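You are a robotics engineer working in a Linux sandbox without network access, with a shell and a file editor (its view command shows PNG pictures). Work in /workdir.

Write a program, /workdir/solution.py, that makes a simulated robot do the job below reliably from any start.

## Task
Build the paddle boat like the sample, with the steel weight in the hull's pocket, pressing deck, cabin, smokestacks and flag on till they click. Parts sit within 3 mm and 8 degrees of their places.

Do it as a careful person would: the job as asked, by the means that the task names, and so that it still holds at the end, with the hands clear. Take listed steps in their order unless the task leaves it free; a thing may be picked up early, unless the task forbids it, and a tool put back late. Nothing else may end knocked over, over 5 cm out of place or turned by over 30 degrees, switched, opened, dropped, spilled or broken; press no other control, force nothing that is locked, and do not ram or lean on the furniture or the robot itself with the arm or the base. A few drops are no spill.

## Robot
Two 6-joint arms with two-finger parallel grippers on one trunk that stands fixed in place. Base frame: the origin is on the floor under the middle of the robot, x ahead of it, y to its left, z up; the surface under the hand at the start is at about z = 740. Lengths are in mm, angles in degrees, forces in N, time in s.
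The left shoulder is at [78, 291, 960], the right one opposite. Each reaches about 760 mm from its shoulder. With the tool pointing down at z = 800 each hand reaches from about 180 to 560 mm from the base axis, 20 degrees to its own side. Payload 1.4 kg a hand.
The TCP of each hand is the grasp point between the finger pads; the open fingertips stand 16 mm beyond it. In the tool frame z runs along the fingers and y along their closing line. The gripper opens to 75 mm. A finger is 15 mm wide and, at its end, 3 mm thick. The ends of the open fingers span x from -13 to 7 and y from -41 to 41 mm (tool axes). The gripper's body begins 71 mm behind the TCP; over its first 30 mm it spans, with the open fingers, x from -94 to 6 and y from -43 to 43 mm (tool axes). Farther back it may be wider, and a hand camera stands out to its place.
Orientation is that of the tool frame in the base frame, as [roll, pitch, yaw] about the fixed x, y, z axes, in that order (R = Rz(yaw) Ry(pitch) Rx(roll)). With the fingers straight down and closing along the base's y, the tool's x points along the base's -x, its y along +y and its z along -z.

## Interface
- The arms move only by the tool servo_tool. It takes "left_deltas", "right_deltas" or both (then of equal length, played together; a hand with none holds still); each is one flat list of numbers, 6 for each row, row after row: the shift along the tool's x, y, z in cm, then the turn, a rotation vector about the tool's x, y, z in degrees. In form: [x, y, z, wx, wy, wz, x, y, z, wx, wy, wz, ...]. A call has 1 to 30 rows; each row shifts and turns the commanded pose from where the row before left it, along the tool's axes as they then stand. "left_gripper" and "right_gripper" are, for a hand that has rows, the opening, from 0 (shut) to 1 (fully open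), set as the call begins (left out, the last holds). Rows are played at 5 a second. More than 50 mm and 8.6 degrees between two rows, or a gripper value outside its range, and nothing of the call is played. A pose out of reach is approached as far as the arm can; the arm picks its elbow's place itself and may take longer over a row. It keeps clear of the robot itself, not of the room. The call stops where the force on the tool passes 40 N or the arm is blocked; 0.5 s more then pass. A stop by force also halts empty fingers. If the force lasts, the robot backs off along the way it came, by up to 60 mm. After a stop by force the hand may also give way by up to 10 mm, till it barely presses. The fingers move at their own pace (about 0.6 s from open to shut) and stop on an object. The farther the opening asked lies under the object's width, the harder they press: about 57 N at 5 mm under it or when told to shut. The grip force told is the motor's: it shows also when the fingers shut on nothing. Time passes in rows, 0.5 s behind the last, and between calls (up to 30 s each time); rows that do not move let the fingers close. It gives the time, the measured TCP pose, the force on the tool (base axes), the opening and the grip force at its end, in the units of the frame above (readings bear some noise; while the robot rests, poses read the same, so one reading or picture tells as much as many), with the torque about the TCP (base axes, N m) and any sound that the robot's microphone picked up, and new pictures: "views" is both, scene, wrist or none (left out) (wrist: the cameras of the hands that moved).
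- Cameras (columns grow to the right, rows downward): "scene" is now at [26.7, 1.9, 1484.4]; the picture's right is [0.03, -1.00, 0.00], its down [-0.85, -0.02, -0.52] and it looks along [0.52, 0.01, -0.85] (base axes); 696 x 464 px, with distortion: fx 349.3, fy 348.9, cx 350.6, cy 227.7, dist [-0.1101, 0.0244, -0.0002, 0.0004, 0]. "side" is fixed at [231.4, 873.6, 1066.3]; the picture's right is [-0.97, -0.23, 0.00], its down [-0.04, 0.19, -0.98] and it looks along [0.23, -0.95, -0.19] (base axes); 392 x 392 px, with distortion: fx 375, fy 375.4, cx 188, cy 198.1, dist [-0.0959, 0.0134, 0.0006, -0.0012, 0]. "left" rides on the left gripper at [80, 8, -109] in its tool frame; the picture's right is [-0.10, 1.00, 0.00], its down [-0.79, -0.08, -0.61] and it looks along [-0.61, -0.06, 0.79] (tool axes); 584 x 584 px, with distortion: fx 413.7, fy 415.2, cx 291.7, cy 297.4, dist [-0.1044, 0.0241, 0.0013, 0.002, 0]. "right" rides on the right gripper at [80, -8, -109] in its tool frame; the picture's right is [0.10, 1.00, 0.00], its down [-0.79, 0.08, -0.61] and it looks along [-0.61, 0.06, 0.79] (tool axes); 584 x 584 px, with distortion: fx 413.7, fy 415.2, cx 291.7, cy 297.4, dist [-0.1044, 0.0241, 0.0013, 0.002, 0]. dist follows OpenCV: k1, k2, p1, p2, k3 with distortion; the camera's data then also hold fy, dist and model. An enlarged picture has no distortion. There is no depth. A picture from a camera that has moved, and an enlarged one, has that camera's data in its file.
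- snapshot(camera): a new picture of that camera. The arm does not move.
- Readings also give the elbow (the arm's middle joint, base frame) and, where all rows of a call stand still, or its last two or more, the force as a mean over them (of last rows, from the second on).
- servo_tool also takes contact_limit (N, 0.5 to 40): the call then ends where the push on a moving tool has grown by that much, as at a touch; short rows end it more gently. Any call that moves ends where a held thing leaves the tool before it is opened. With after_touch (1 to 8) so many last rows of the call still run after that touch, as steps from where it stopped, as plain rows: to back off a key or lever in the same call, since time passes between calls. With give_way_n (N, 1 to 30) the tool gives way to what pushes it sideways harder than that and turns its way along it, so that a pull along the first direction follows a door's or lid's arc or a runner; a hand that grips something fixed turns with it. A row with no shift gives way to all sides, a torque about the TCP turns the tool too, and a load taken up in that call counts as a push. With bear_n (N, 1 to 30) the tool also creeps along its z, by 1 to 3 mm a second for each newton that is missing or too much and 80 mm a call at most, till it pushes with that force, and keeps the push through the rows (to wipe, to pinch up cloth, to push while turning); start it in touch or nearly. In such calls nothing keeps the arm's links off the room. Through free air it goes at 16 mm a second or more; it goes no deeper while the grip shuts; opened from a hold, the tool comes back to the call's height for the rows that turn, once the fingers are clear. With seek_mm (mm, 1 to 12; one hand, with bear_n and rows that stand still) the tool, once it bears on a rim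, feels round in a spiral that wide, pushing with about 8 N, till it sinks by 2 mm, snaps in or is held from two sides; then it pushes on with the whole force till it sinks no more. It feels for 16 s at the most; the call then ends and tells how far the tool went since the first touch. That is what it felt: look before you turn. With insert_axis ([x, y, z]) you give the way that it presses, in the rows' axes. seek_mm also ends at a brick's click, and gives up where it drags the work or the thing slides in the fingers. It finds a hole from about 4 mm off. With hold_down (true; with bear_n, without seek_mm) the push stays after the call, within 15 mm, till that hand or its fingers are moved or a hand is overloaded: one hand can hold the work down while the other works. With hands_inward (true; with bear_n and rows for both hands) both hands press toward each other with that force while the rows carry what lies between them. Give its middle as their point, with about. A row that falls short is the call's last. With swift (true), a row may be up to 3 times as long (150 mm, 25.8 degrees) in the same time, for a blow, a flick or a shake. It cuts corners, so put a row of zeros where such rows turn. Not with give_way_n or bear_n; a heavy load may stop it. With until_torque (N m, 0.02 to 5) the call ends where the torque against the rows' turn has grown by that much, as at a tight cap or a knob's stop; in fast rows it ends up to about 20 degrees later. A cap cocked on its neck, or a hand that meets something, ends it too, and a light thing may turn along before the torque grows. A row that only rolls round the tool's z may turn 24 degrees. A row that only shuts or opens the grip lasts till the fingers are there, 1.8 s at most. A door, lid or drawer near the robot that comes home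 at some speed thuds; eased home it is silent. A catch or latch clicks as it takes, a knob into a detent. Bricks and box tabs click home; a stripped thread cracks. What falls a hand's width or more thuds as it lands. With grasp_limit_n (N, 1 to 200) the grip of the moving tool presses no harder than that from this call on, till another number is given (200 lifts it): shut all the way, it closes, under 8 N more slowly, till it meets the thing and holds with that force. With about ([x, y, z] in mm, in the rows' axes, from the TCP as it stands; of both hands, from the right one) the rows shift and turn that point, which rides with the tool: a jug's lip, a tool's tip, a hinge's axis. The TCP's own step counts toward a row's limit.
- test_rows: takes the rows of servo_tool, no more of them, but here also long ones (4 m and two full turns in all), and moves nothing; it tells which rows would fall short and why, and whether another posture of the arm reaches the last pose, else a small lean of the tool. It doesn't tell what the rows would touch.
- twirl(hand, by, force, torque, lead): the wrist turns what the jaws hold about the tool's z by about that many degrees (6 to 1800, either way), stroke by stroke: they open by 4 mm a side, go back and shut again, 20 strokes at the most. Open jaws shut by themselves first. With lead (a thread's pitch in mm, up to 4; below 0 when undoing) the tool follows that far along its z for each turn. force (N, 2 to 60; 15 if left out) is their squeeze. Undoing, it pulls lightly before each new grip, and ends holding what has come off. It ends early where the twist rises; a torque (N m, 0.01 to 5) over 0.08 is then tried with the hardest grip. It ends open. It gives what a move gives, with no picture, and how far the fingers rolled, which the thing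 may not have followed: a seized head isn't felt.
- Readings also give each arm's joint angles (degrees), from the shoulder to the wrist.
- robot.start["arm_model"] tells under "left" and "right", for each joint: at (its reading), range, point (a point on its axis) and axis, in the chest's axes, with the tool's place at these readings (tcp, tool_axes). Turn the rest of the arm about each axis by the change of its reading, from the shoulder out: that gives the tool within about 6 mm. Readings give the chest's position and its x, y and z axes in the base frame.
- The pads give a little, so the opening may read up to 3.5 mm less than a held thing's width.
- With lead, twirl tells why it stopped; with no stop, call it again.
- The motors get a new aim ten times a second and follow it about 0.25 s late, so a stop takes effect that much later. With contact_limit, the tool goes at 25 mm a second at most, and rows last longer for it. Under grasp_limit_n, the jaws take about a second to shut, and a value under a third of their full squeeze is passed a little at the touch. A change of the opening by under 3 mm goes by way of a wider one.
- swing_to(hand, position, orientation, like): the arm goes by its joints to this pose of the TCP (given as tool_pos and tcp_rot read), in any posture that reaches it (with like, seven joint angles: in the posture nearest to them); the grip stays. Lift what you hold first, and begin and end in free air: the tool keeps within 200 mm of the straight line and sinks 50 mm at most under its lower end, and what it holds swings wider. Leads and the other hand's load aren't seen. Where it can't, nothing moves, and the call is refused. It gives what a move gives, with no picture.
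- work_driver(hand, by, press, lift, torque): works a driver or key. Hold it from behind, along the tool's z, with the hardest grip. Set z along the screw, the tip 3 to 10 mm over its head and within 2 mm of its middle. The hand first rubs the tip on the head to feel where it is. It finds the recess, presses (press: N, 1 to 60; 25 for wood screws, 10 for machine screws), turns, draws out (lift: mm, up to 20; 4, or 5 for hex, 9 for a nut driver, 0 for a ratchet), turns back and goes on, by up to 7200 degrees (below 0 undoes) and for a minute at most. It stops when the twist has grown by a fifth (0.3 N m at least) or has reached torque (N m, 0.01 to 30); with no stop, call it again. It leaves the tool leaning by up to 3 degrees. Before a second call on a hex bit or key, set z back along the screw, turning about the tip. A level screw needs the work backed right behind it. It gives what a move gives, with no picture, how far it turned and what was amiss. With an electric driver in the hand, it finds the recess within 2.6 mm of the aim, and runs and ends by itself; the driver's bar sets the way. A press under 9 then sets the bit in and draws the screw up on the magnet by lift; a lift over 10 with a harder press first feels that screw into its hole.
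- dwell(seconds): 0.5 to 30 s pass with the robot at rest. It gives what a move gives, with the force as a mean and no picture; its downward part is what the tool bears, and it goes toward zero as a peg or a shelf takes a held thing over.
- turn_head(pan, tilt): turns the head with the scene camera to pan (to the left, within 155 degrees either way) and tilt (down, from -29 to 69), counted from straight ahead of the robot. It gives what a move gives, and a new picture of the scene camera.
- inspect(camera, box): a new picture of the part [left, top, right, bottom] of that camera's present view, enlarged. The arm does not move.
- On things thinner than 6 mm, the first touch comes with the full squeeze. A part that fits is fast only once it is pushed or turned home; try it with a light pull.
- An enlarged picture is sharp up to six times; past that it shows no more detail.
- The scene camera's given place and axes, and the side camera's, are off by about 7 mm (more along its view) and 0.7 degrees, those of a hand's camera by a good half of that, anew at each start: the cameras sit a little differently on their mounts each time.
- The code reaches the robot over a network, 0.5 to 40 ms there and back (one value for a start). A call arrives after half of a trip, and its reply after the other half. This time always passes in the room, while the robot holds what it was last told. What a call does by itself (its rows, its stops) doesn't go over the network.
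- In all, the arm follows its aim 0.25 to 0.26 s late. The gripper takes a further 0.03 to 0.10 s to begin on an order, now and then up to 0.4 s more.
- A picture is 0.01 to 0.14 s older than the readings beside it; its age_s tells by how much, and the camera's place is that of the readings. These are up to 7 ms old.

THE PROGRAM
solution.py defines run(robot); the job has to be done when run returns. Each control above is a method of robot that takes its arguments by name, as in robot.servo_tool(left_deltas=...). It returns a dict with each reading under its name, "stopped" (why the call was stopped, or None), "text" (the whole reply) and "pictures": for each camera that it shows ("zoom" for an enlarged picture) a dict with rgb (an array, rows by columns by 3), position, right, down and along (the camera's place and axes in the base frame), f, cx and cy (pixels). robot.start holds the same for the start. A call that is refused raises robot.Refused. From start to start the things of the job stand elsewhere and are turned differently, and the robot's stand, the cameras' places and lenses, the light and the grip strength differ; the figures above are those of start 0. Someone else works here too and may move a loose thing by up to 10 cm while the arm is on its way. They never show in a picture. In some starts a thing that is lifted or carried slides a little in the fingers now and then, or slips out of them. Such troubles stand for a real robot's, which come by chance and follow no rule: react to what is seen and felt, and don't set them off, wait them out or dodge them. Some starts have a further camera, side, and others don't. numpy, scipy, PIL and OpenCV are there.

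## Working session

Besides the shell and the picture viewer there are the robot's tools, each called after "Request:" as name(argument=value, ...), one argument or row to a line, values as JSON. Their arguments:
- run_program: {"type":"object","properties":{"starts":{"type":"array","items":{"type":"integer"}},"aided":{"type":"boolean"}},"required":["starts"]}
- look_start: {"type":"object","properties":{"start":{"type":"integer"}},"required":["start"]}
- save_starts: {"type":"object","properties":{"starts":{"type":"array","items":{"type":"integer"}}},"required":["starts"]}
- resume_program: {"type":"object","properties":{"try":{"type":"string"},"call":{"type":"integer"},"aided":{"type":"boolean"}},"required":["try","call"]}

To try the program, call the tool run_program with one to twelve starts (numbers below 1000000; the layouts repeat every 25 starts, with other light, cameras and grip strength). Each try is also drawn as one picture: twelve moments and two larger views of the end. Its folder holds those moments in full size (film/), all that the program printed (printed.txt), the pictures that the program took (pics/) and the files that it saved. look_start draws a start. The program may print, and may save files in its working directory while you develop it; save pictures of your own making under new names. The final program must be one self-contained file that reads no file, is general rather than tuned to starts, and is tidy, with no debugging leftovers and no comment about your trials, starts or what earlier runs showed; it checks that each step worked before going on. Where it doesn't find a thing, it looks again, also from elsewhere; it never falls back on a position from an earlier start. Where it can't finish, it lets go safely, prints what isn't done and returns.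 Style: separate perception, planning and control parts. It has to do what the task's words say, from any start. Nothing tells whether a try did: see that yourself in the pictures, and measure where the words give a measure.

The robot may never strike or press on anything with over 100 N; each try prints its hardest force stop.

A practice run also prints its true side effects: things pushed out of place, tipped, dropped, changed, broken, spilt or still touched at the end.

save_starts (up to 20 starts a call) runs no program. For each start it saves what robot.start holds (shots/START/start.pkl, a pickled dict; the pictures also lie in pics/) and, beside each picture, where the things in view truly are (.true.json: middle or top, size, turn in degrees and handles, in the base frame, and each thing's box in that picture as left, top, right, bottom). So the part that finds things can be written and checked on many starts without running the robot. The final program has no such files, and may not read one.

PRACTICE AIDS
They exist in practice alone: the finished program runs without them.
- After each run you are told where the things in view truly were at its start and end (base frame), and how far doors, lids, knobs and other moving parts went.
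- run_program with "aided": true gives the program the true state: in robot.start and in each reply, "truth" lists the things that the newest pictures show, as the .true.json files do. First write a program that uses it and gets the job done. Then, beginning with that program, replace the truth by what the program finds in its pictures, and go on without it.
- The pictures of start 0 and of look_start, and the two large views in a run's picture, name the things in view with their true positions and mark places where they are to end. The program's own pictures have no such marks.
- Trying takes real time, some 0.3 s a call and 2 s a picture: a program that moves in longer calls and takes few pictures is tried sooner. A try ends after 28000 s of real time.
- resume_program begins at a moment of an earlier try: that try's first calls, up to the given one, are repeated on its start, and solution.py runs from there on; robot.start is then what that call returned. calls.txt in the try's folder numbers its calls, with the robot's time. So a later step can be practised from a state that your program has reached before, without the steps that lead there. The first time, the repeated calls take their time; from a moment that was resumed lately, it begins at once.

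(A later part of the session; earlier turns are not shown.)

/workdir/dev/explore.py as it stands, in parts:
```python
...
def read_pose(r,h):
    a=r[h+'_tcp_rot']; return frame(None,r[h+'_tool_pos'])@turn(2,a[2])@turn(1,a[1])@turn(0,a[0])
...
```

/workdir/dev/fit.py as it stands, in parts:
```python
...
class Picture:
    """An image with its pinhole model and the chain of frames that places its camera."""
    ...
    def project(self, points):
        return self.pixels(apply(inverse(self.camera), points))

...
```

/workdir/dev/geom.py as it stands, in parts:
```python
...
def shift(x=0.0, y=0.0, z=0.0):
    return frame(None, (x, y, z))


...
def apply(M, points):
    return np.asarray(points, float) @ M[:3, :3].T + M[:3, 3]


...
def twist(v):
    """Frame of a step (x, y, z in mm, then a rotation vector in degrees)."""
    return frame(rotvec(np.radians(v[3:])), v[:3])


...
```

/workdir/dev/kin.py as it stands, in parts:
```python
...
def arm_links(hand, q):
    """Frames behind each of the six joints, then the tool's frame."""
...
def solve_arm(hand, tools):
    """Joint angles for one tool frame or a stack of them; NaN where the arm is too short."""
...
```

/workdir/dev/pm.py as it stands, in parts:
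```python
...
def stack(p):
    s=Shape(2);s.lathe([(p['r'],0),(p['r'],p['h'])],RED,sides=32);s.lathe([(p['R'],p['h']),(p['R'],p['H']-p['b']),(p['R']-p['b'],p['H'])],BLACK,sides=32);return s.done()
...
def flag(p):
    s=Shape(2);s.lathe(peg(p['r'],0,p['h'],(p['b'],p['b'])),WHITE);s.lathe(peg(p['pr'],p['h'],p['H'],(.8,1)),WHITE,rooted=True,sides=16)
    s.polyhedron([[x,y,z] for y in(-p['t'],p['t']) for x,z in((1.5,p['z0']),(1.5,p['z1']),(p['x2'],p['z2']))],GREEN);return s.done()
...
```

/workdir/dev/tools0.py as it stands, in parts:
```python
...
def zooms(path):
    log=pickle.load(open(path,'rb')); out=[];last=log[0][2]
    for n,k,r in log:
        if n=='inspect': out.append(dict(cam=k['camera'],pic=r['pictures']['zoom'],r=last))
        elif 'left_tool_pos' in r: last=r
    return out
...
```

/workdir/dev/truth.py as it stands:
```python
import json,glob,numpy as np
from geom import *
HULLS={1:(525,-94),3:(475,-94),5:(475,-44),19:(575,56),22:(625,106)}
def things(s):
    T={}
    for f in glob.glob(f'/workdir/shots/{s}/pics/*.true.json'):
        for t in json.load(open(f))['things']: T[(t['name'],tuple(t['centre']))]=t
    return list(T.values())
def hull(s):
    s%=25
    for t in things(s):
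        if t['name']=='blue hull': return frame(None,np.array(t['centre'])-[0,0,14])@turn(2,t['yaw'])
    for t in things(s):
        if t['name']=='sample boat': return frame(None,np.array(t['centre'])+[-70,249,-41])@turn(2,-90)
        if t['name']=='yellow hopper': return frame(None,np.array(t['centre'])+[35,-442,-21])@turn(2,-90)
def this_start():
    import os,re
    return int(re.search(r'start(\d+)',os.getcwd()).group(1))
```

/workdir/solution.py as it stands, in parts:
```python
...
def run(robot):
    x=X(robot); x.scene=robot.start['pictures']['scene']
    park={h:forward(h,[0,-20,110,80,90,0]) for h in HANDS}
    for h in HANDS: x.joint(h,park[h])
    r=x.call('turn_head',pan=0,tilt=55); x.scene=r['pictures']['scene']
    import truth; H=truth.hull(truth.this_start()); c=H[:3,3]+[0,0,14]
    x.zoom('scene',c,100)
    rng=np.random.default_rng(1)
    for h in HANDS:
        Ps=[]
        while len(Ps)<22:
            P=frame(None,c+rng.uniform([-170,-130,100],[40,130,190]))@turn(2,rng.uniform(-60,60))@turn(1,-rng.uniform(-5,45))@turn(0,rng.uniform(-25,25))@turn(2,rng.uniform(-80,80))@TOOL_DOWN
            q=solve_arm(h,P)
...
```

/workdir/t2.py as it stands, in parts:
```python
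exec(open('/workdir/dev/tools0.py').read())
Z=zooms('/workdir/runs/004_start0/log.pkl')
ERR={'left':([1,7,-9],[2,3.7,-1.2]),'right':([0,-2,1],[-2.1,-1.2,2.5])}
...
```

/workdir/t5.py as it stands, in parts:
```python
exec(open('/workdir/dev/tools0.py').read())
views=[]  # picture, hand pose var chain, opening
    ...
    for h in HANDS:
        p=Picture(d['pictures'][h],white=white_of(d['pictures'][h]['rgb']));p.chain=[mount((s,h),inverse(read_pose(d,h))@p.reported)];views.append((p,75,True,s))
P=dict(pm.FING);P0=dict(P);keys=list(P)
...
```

View /workdir/v/a.png

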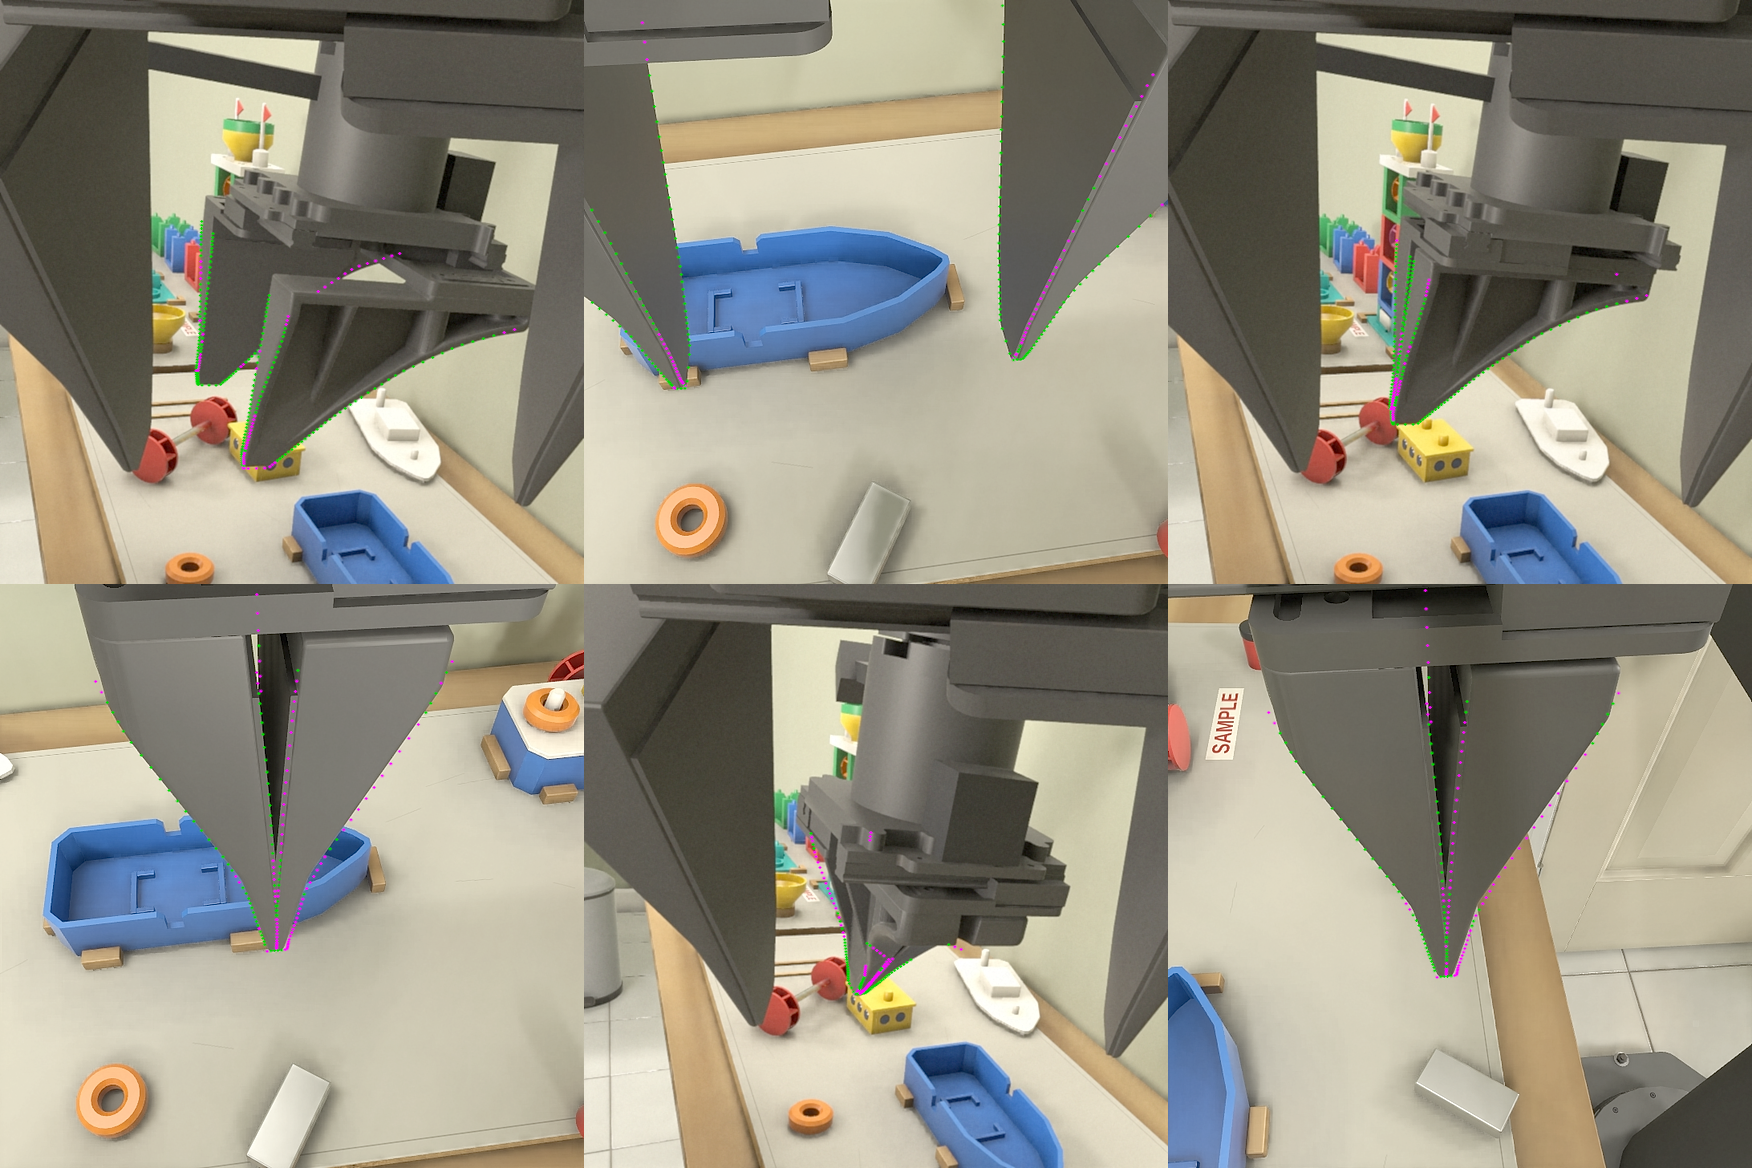

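```bash
cd /workdir
cat > t6.py <<'EOF'
exec(open('/workdir/dev/tools0.py').read())
def jac(h,q,p):
    L=arm_links(h,q);s=SIDE[h];ax=np.array([L[0][:3,2]*s,L[1][:3,1],L[2][:3,1],L[3][:3,1],-s*L[4][:3,0],-s*L[5][:3,2]])
    return np.vstack([np.cross(ax,p-np.array([l[:3,3] for l in L[:6]])).T,ax.T])
for run in('004_start0','005_start0','006_start8','006_start21'):
  log=pickle.load(open(f'/workdir/runs/{run}/log.pkl','rb'))
  for h in HANDS:
    c=read_pose(log[0][2],h);X=[];Y=[]
    for i,(n,k,r) in enumerate(log):
        if n=='servo_tool' and h+'_deltas' in k:
            if r['stopped'] or 'reach' in r['text']:break
            for v in np.reshape(k[h+'_deltas'],(-1,6)): c=c@twist(np.r_[v[:3]*10,v[3:]])
            if 'leant' in r['text']:continue
            P=read_pose(r,h);qc=solve_arm(h,c);qm=solve_arm(h,P);J=jac(h,qm,P[:3,3]);J[:3]/=1000
            X.append(qc-qm);Y.append(J.T@np.r_[r[h+'_contact_force'],r[h+'_torque']])
    X=np.array(X);Y=np.array(Y)
    if len(X)<8:continue
    k=[np.polyfit(np.radians(X[:,j]),Y[:,j],1) for j in range(6)]
    print(run,h,len(X),'K',np.array(k)[:,0],'b',np.array(k)[:,1],'|lag|',np.median(np.abs(X),0),'mean+',np.array([X[X[:,j]>0,j].mean() for j in range(6)]),'mean-',np.array([X[X[:,j]<0,j].mean() for j in range(6)]))
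EOF
python3 t6.py; python3 - <<'EOF'
exec(open('/workdir/dev/tools0.py').read())
import truth
H=truth.hull(0);Z=zooms('/workdir/runs/004_start0/log.pkl')
log=pickle.load(open('/workdir/runs/005_start0/log.pkl','rb'))
d=[r for n,k,r in log if n=='turn_head'][0]['pictures']['scene'];p=Picture(d);pic=dict(rgb=p.rgb,f=p.f,cx=p.centre[0],cy=p.centre[1])
xs=np.arange(-720,700,1.);ys=np.arange(300,-420,-1.);X,Y=np.meshgrid(xs,ys)
p.chain=[shift(-12,0,0)@p.reported];u=p.project(apply(H,np.stack([X,Y,0*X-12],-1))).astype(np.float32)
im=cv2.remap(np.ascontiguousarray(p.rgb[...,::-1]),u[...,0],u[...,1],cv2.INTER_CUBIC)
for x in range(-700,700,100): im[::6,x+720]=(255,0,255);cv2.putText(im,str(x),(x+722,12),0,.45,(0,0,255))
for y in range(-400,300,100): im[300-y,::6]=(255,0,255);cv2.putText(im,str(y),(2,298-y),0,.45,(0,0,255))
cv2.imwrite('/workdir/v/a.png',im)
EOF
```

```text
004_start0 left 61 K [ -36.72   33.7  -140.54  137.33   -2.92  -10.3 ] b [ 0.01  0.15 -0.29  0.11  0.02  0.01] |lag| [0.18 0.55 0.4  0.31 0.27 0.36] mean+ [0.17 0.55 0.36 0.33 0.29 0.4 ] mean- [-0.14 -0.48 -0.52 -0.32 -0.34 -0.24]
004_start0 right 12 K [ -49.05   35.55 -106.34   88.21    8.76  -15.27] b [-0.07 -0.08 -0.13  0.06  0.02 -0.02] |lag| [0.28 0.76 0.69 0.5  0.45 0.4 ] mean+ [0.29 0.81 0.64 0.51 0.48 0.37] mean- [-0.26 -0.76 -0.74 -0.54 -0.39 -0.44]
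005_start0 left 29 K [ -4.56  32.58 -96.79  36.39  -4.28  -4.45] b [ 0.02  0.19 -0.25  0.05 -0.02  0.  ] |lag| [0.23 0.69 0.61 0.53 0.36 0.5 ] mean+ [0.26 0.76 0.44 0.52 0.29 0.52] mean- [-0.21 -0.65 -0.7  -0.49 -0.39 -0.43]
005_start0 right 25 K [-28.85   2.68 -95.22  -0.98   2.14  -9.4 ] b [-0.09  0.24  0.09  0.2  -0.   -0.03] |lag| [0.27 0.63 0.42 0.43 0.46 0.47] mean+ [0.28 0.71 0.4  0.35 0.45 0.37] mean- [-0.35 -0.68 -0.54 -0.51 -0.43 -0.56]
006_start8 left 29 K [ -57.47   43.44 -136.73   80.72   -0.37   -5.79] b [-0.04  0.16  0.16  0.29  0.01 -0.05] |lag| [0.21 0.67 0.57 0.33 0.38 0.39] mean+ [0.25 0.53 0.5  0.32 0.34 0.37] mean- [-0.25 -0.79 -0.62 -0.37 -0.35 -0.44]
006_start8 right 25 K [ -59.05   28.25 -108.07   52.26    1.42   -9.08] b [ 0.04  0.07 -0.46 -0.02 -0.04  0.03] |lag| [0.24 0.84 0.77 0.49 0.45 0.36] mean+ [0.3  0.86 0.56 0.59 0.49 0.38] mean- [-0.24 -0.76 -0.9  -0.46 -0.42 -0.39]
006_start21 left 28 K [-54.76  29.43 -94.72  -3.93   0.92 -10.85] b [ 0.04  0.2   0.13  0.31 -0.02  0.02] |lag| [0.28 0.78 0.44 0.38 0.43 0.41] mean+ [0.31 0.74 0.45 0.54 0.48 0.44] mean- [-0.25 -0.79 -0.74 -0.44 -0.4  -0.4 ]
006_start21 right 25 K [ -53.78   43.57 -122.26   62.16   -0.91   -3.69] b [-0.06  0.23 -0.35  0.07 -0.02  0.01] |lag| [0.23 0.77 0.55 0.38 0.44 0.29] mean+ [0.21 0.77 0.48 0.44 0.44 0.29] mean- [-0.28 -0.74 -0.84 -0.48 -0.48 -0.38]
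```

View /workdir/v/a.png

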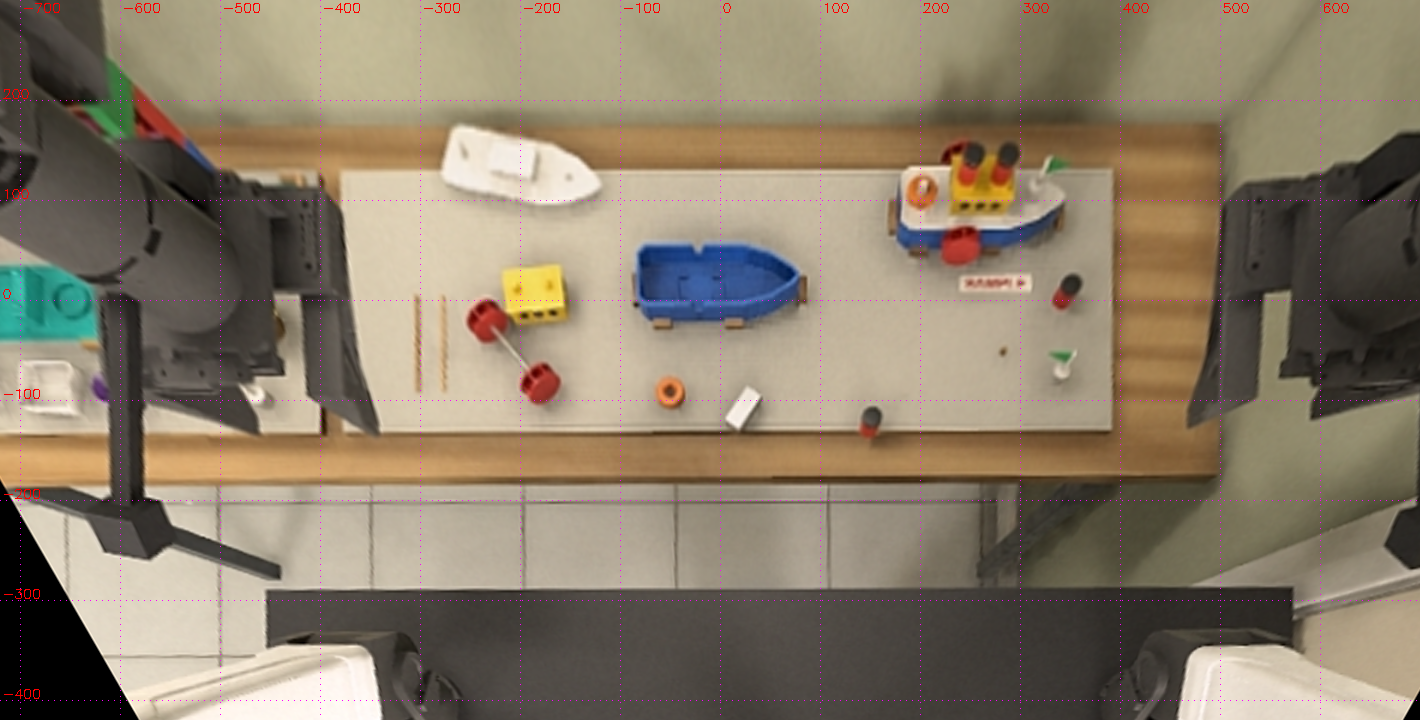

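```bash
cd /workdir && ls -la . dev runs && cat dev/geom.py dev/kin.py
```

```text
.:
total 156
drwxr-xr-x  8 agent agent  4096 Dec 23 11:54 .
drwxr-xr-x 22 root  root   4096 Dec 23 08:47 ..
-rw-r--r--  1 agent agent 27297 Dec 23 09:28 all_truth.txt
-rw-r--r--  1 agent agent 54143 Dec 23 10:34 cal.pkl
drwxr-xr-x  3 agent agent  4096 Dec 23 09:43 dev
-rw-r--r--  1 agent agent   926 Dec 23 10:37 fing.pkl
-rw-r--r--  1 agent agent   617 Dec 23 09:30 mont.py
drwxr-xr-x  2 agent agent  4096 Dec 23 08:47 pics
drwxr-xr-x  9 agent agent  4096 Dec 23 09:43 runs
drwxr-xr-x 27 agent agent  4096 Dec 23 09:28 shots
-rw-r--r--  1 agent agent  1752 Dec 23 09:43 solution.py
drwxr-xr-x  3 agent agent  4096 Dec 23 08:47 start0
-rw-r--r--  1 agent agent   823 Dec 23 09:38 t1.py
-rw-r--r--  1 agent agent  1562 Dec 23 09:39 t2.py
-rw-r--r--  1 agent agent   981 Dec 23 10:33 t3.py
-rw-r--r--  1 agent agent  1505 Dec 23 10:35 t4.py
-rw-r--r--  1 agent agent  3417 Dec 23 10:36 t5.py
-rw-r--r--  1 agent agent  1244 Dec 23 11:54 t6.py
drwxr-xr-x  2 agent agent  4096 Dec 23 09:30 v

dev:
total 64
drwxr-xr-x 3 agent agent  4096 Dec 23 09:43 .
drwxr-xr-x 8 agent agent  4096 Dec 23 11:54 ..
drwxr-xr-x 2 agent agent  4096 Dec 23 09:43 __pycache__
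-rw-r--r-- 1 agent agent  3022 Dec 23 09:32 explore.py
-rw-r--r-- 1 agent agent 12078 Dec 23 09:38 fit.py
-rw-r--r-- 1 agent agent  1974 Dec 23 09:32 geom.py
-rw-r--r-- 1 agent agent  2749 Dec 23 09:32 kin.py
-rw-r--r-- 1 agent agent  1025 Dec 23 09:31 kin0.py
-rw-r--r-- 1 agent agent  5606 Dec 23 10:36 pm.py
-rw-r--r-- 1 agent agent  7423 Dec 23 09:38 shapes.py
-rw-r--r-- 1 agent agent  3830 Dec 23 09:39 tools0.py
-rw-r--r-- 1 agent agent   796 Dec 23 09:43 truth.py

runs:
total 36
drwxr-xr-x 9 agent agent 4096 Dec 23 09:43 .
drwxr-xr-x 8 agent agent 4096 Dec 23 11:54 ..
drwxr-xr-x 4 agent agent 4096 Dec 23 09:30 003_start0
drwxr-xr-x 4 agent agent 4096 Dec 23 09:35 004_start0
drwxr-xr-x 4 agent agent 4096 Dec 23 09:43 005_start0
drwxr-xr-x 4 agent agent 4096 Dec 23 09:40 005_start21
drwxr-xr-x 4 agent agent 4096 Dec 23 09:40 005_start8
drwxr-xr-x 4 agent agent 4096 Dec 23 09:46 006_start21
drwxr-xr-x 4 agent agent 4096 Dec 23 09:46 006_start8
import numpy as np
import cv2


def rotvec(v):
    """Rotation matrix of a rotation vector in radians."""
    return cv2.Rodrigues(np.asarray(v, float))[0]


def logrot(R):
    """Rotation vector (radians) of a rotation matrix."""
    w = np.array([R[2, 1] - R[1, 2], R[0, 2] - R[2, 0], R[1, 0] - R[0, 1]]) / 2
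    s, c = np.linalg.norm(w), (np.trace(R) - 1) / 2
    if s > 1e-6:
        return w * np.arctan2(s, c) / s
    return w if c > 0 else cv2.Rodrigues(np.ascontiguousarray(R))[0].ravel()


def frame(R=None, p=(0, 0, 0)):
    M = np.eye(4)
    if R is not None:
        M[:3, :3] = R
    M[:3, 3] = p
    return M


def shift(x=0.0, y=0.0, z=0.0):
    return frame(None, (x, y, z))


def turn(axis, degrees):
    """Frame turned about its x (0), y (1) or z (2) axis."""
    c, s = np.cos(np.radians(degrees)), np.sin(np.radians(degrees))
    i, j = (axis + 1) % 3, (axis + 2) % 3
    M = np.eye(4)
    M[i, i], M[i, j], M[j, i], M[j, j] = c, -s, s, c
    return M


def inverse(M):
    return frame(M[:3, :3].T, -M[:3, :3].T @ M[:3, 3])


def apply(M, points):
    return np.asarray(points, float) @ M[:3, :3].T + M[:3, 3]


def unit(v):
    v = np.asarray(v, float)
    return v / np.maximum(np.linalg.norm(v, axis=-1, keepdims=True), 1e-12)


def twist(v):
    """Frame of a step (x, y, z in mm, then a rotation vector in degrees)."""
    return frame(rotvec(np.radians(v[3:])), v[:3])


def untwist(M):
    return np.r_[M[:3, 3], np.degrees(logrot(M[:3, :3]))]


def gap(A, B):
    """Distance (mm) and angle (degrees) between two frames."""
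    v = untwist(inverse(A) @ B)
    return np.linalg.norm(v[:3]), np.linalg.norm(v[3:])


def blend(A, B, t):
    """Frame on the straight way from A to B."""
    return frame(A[:3, :3] @ rotvec(t * logrot(A[:3, :3].T @ B[:3, :3])), A[:3, 3] + t * (B[:3, 3] - A[:3, 3]))


def heading(M):
    return np.degrees(np.arctan2(M[1, 0], M[0, 0]))


def wrap(a, period=360.0):
    return (a + period / 2) % period - period / 2
import numpy as np
from geom import *

HANDS = ("left", "right")
SIDE = {"left": -1.0, "right": 1.0}
JOINT_LOW = np.array([-148.0, -88.0, 24.0, -88.0, 2.0, -118.0])
JOINT_HIGH = np.array([173.0, 118.0, 175.0, 88.0, 178.0, 118.0])
UPPER_ARM, FOREARM, FOREARM_BEND = 264.0, np.hypot(245.0, 60.0), np.degrees(np.arctan2(60.0, 245.0))
WRIST_LINK, TOOL_LENGTH, TOOL_CRANK = 74.0, 166.3, 44.0
TOOL_DOWN = np.diag([-1.0, 1.0, -1.0, 1.0])


def arm_root(hand):
    return np.array([60.0, -300.0 * SIDE[hand], 960.0])


def arm_links(hand, q):
    """Frames behind each of the six joints, then the tool's frame."""
    s = SIDE[hand]
    steps = (frame(None, arm_root(hand)) @ turn(2, s * q[0]),
             shift(20.0) @ turn(1, q[1]),
             shift(z=UPPER_ARM) @ turn(1, q[2] - 90),
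             shift(245.0, 0, 60.0) @ turn(1, q[3] - 90),
             shift(z=-WRIST_LINK) @ turn(0, -s * (q[4] - 90)),
             turn(2, -s * q[5]),
             shift(-TOOL_CRANK, 0, -TOOL_LENGTH) @ TOOL_DOWN)
    links, M = [], np.eye(4)
    for step in steps:
        M = M @ step
        links.append(M)
    return links


def forward(hand, q):
    return arm_links(hand, q)[-1]


def solve_arm(hand, tools):
    """Joint angles for one tool frame or a stack of them; NaN where the arm is too short."""
    tools = np.asarray(tools)
    s = SIDE[hand]
    x, z, p = tools[..., :3, 0], tools[..., :3, 2], tools[..., :3, 3]
    w = p - TOOL_CRANK * x - TOOL_LENGTH * z - arm_root(hand)
    azimuth = np.arctan2(w[..., 1], w[..., 0])
    out = np.stack([np.cos(azimuth), np.sin(azimuth), 0 * azimuth], -1)
    across = np.stack([-np.sin(azimuth), np.cos(azimuth), 0 * azimuth], -1)
    lean = np.arctan2((z * out).sum(-1), -z[..., 2])
    swing = np.arcsin(np.clip((z * across).sum(-1), -1, 1))
    ahead = out * np.cos(lean)[..., None] + np.sin(lean)[..., None] * np.array([0, 0, 1.0])
    roll = np.arctan2((x * np.cross(z, ahead)).sum(-1), -(x * ahead).sum(-1))
    r = np.hypot(w[..., 0], w[..., 1]) - 20.0 - WRIST_LINK * np.sin(lean)
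    h = w[..., 2] + WRIST_LINK * np.cos(lean)
    with np.errstate(invalid="ignore"):
        bend = np.arccos((r * r + h * h - UPPER_ARM ** 2 - FOREARM ** 2) / (2 * UPPER_ARM * FOREARM))
    shoulder = np.degrees(np.arctan2(r, h) - np.arctan2(FOREARM * np.sin(bend), UPPER_ARM + FOREARM * np.cos(bend)))
    elbow = np.degrees(bend) + FOREARM_BEND
    return np.stack([s * np.degrees(azimuth), shoulder, elbow, 180 - np.degrees(lean) - shoulder - elbow,
                     90 - s * np.degrees(swing), -s * np.degrees(roll)], -1)


def joint_margin(q):
    """Degrees left to the nearest joint limit; very negative out of reach."""
    return np.nan_to_num(np.minimum(q - JOINT_LOW, JOINT_HIGH - q), nan=-999.0).min(-1)
```

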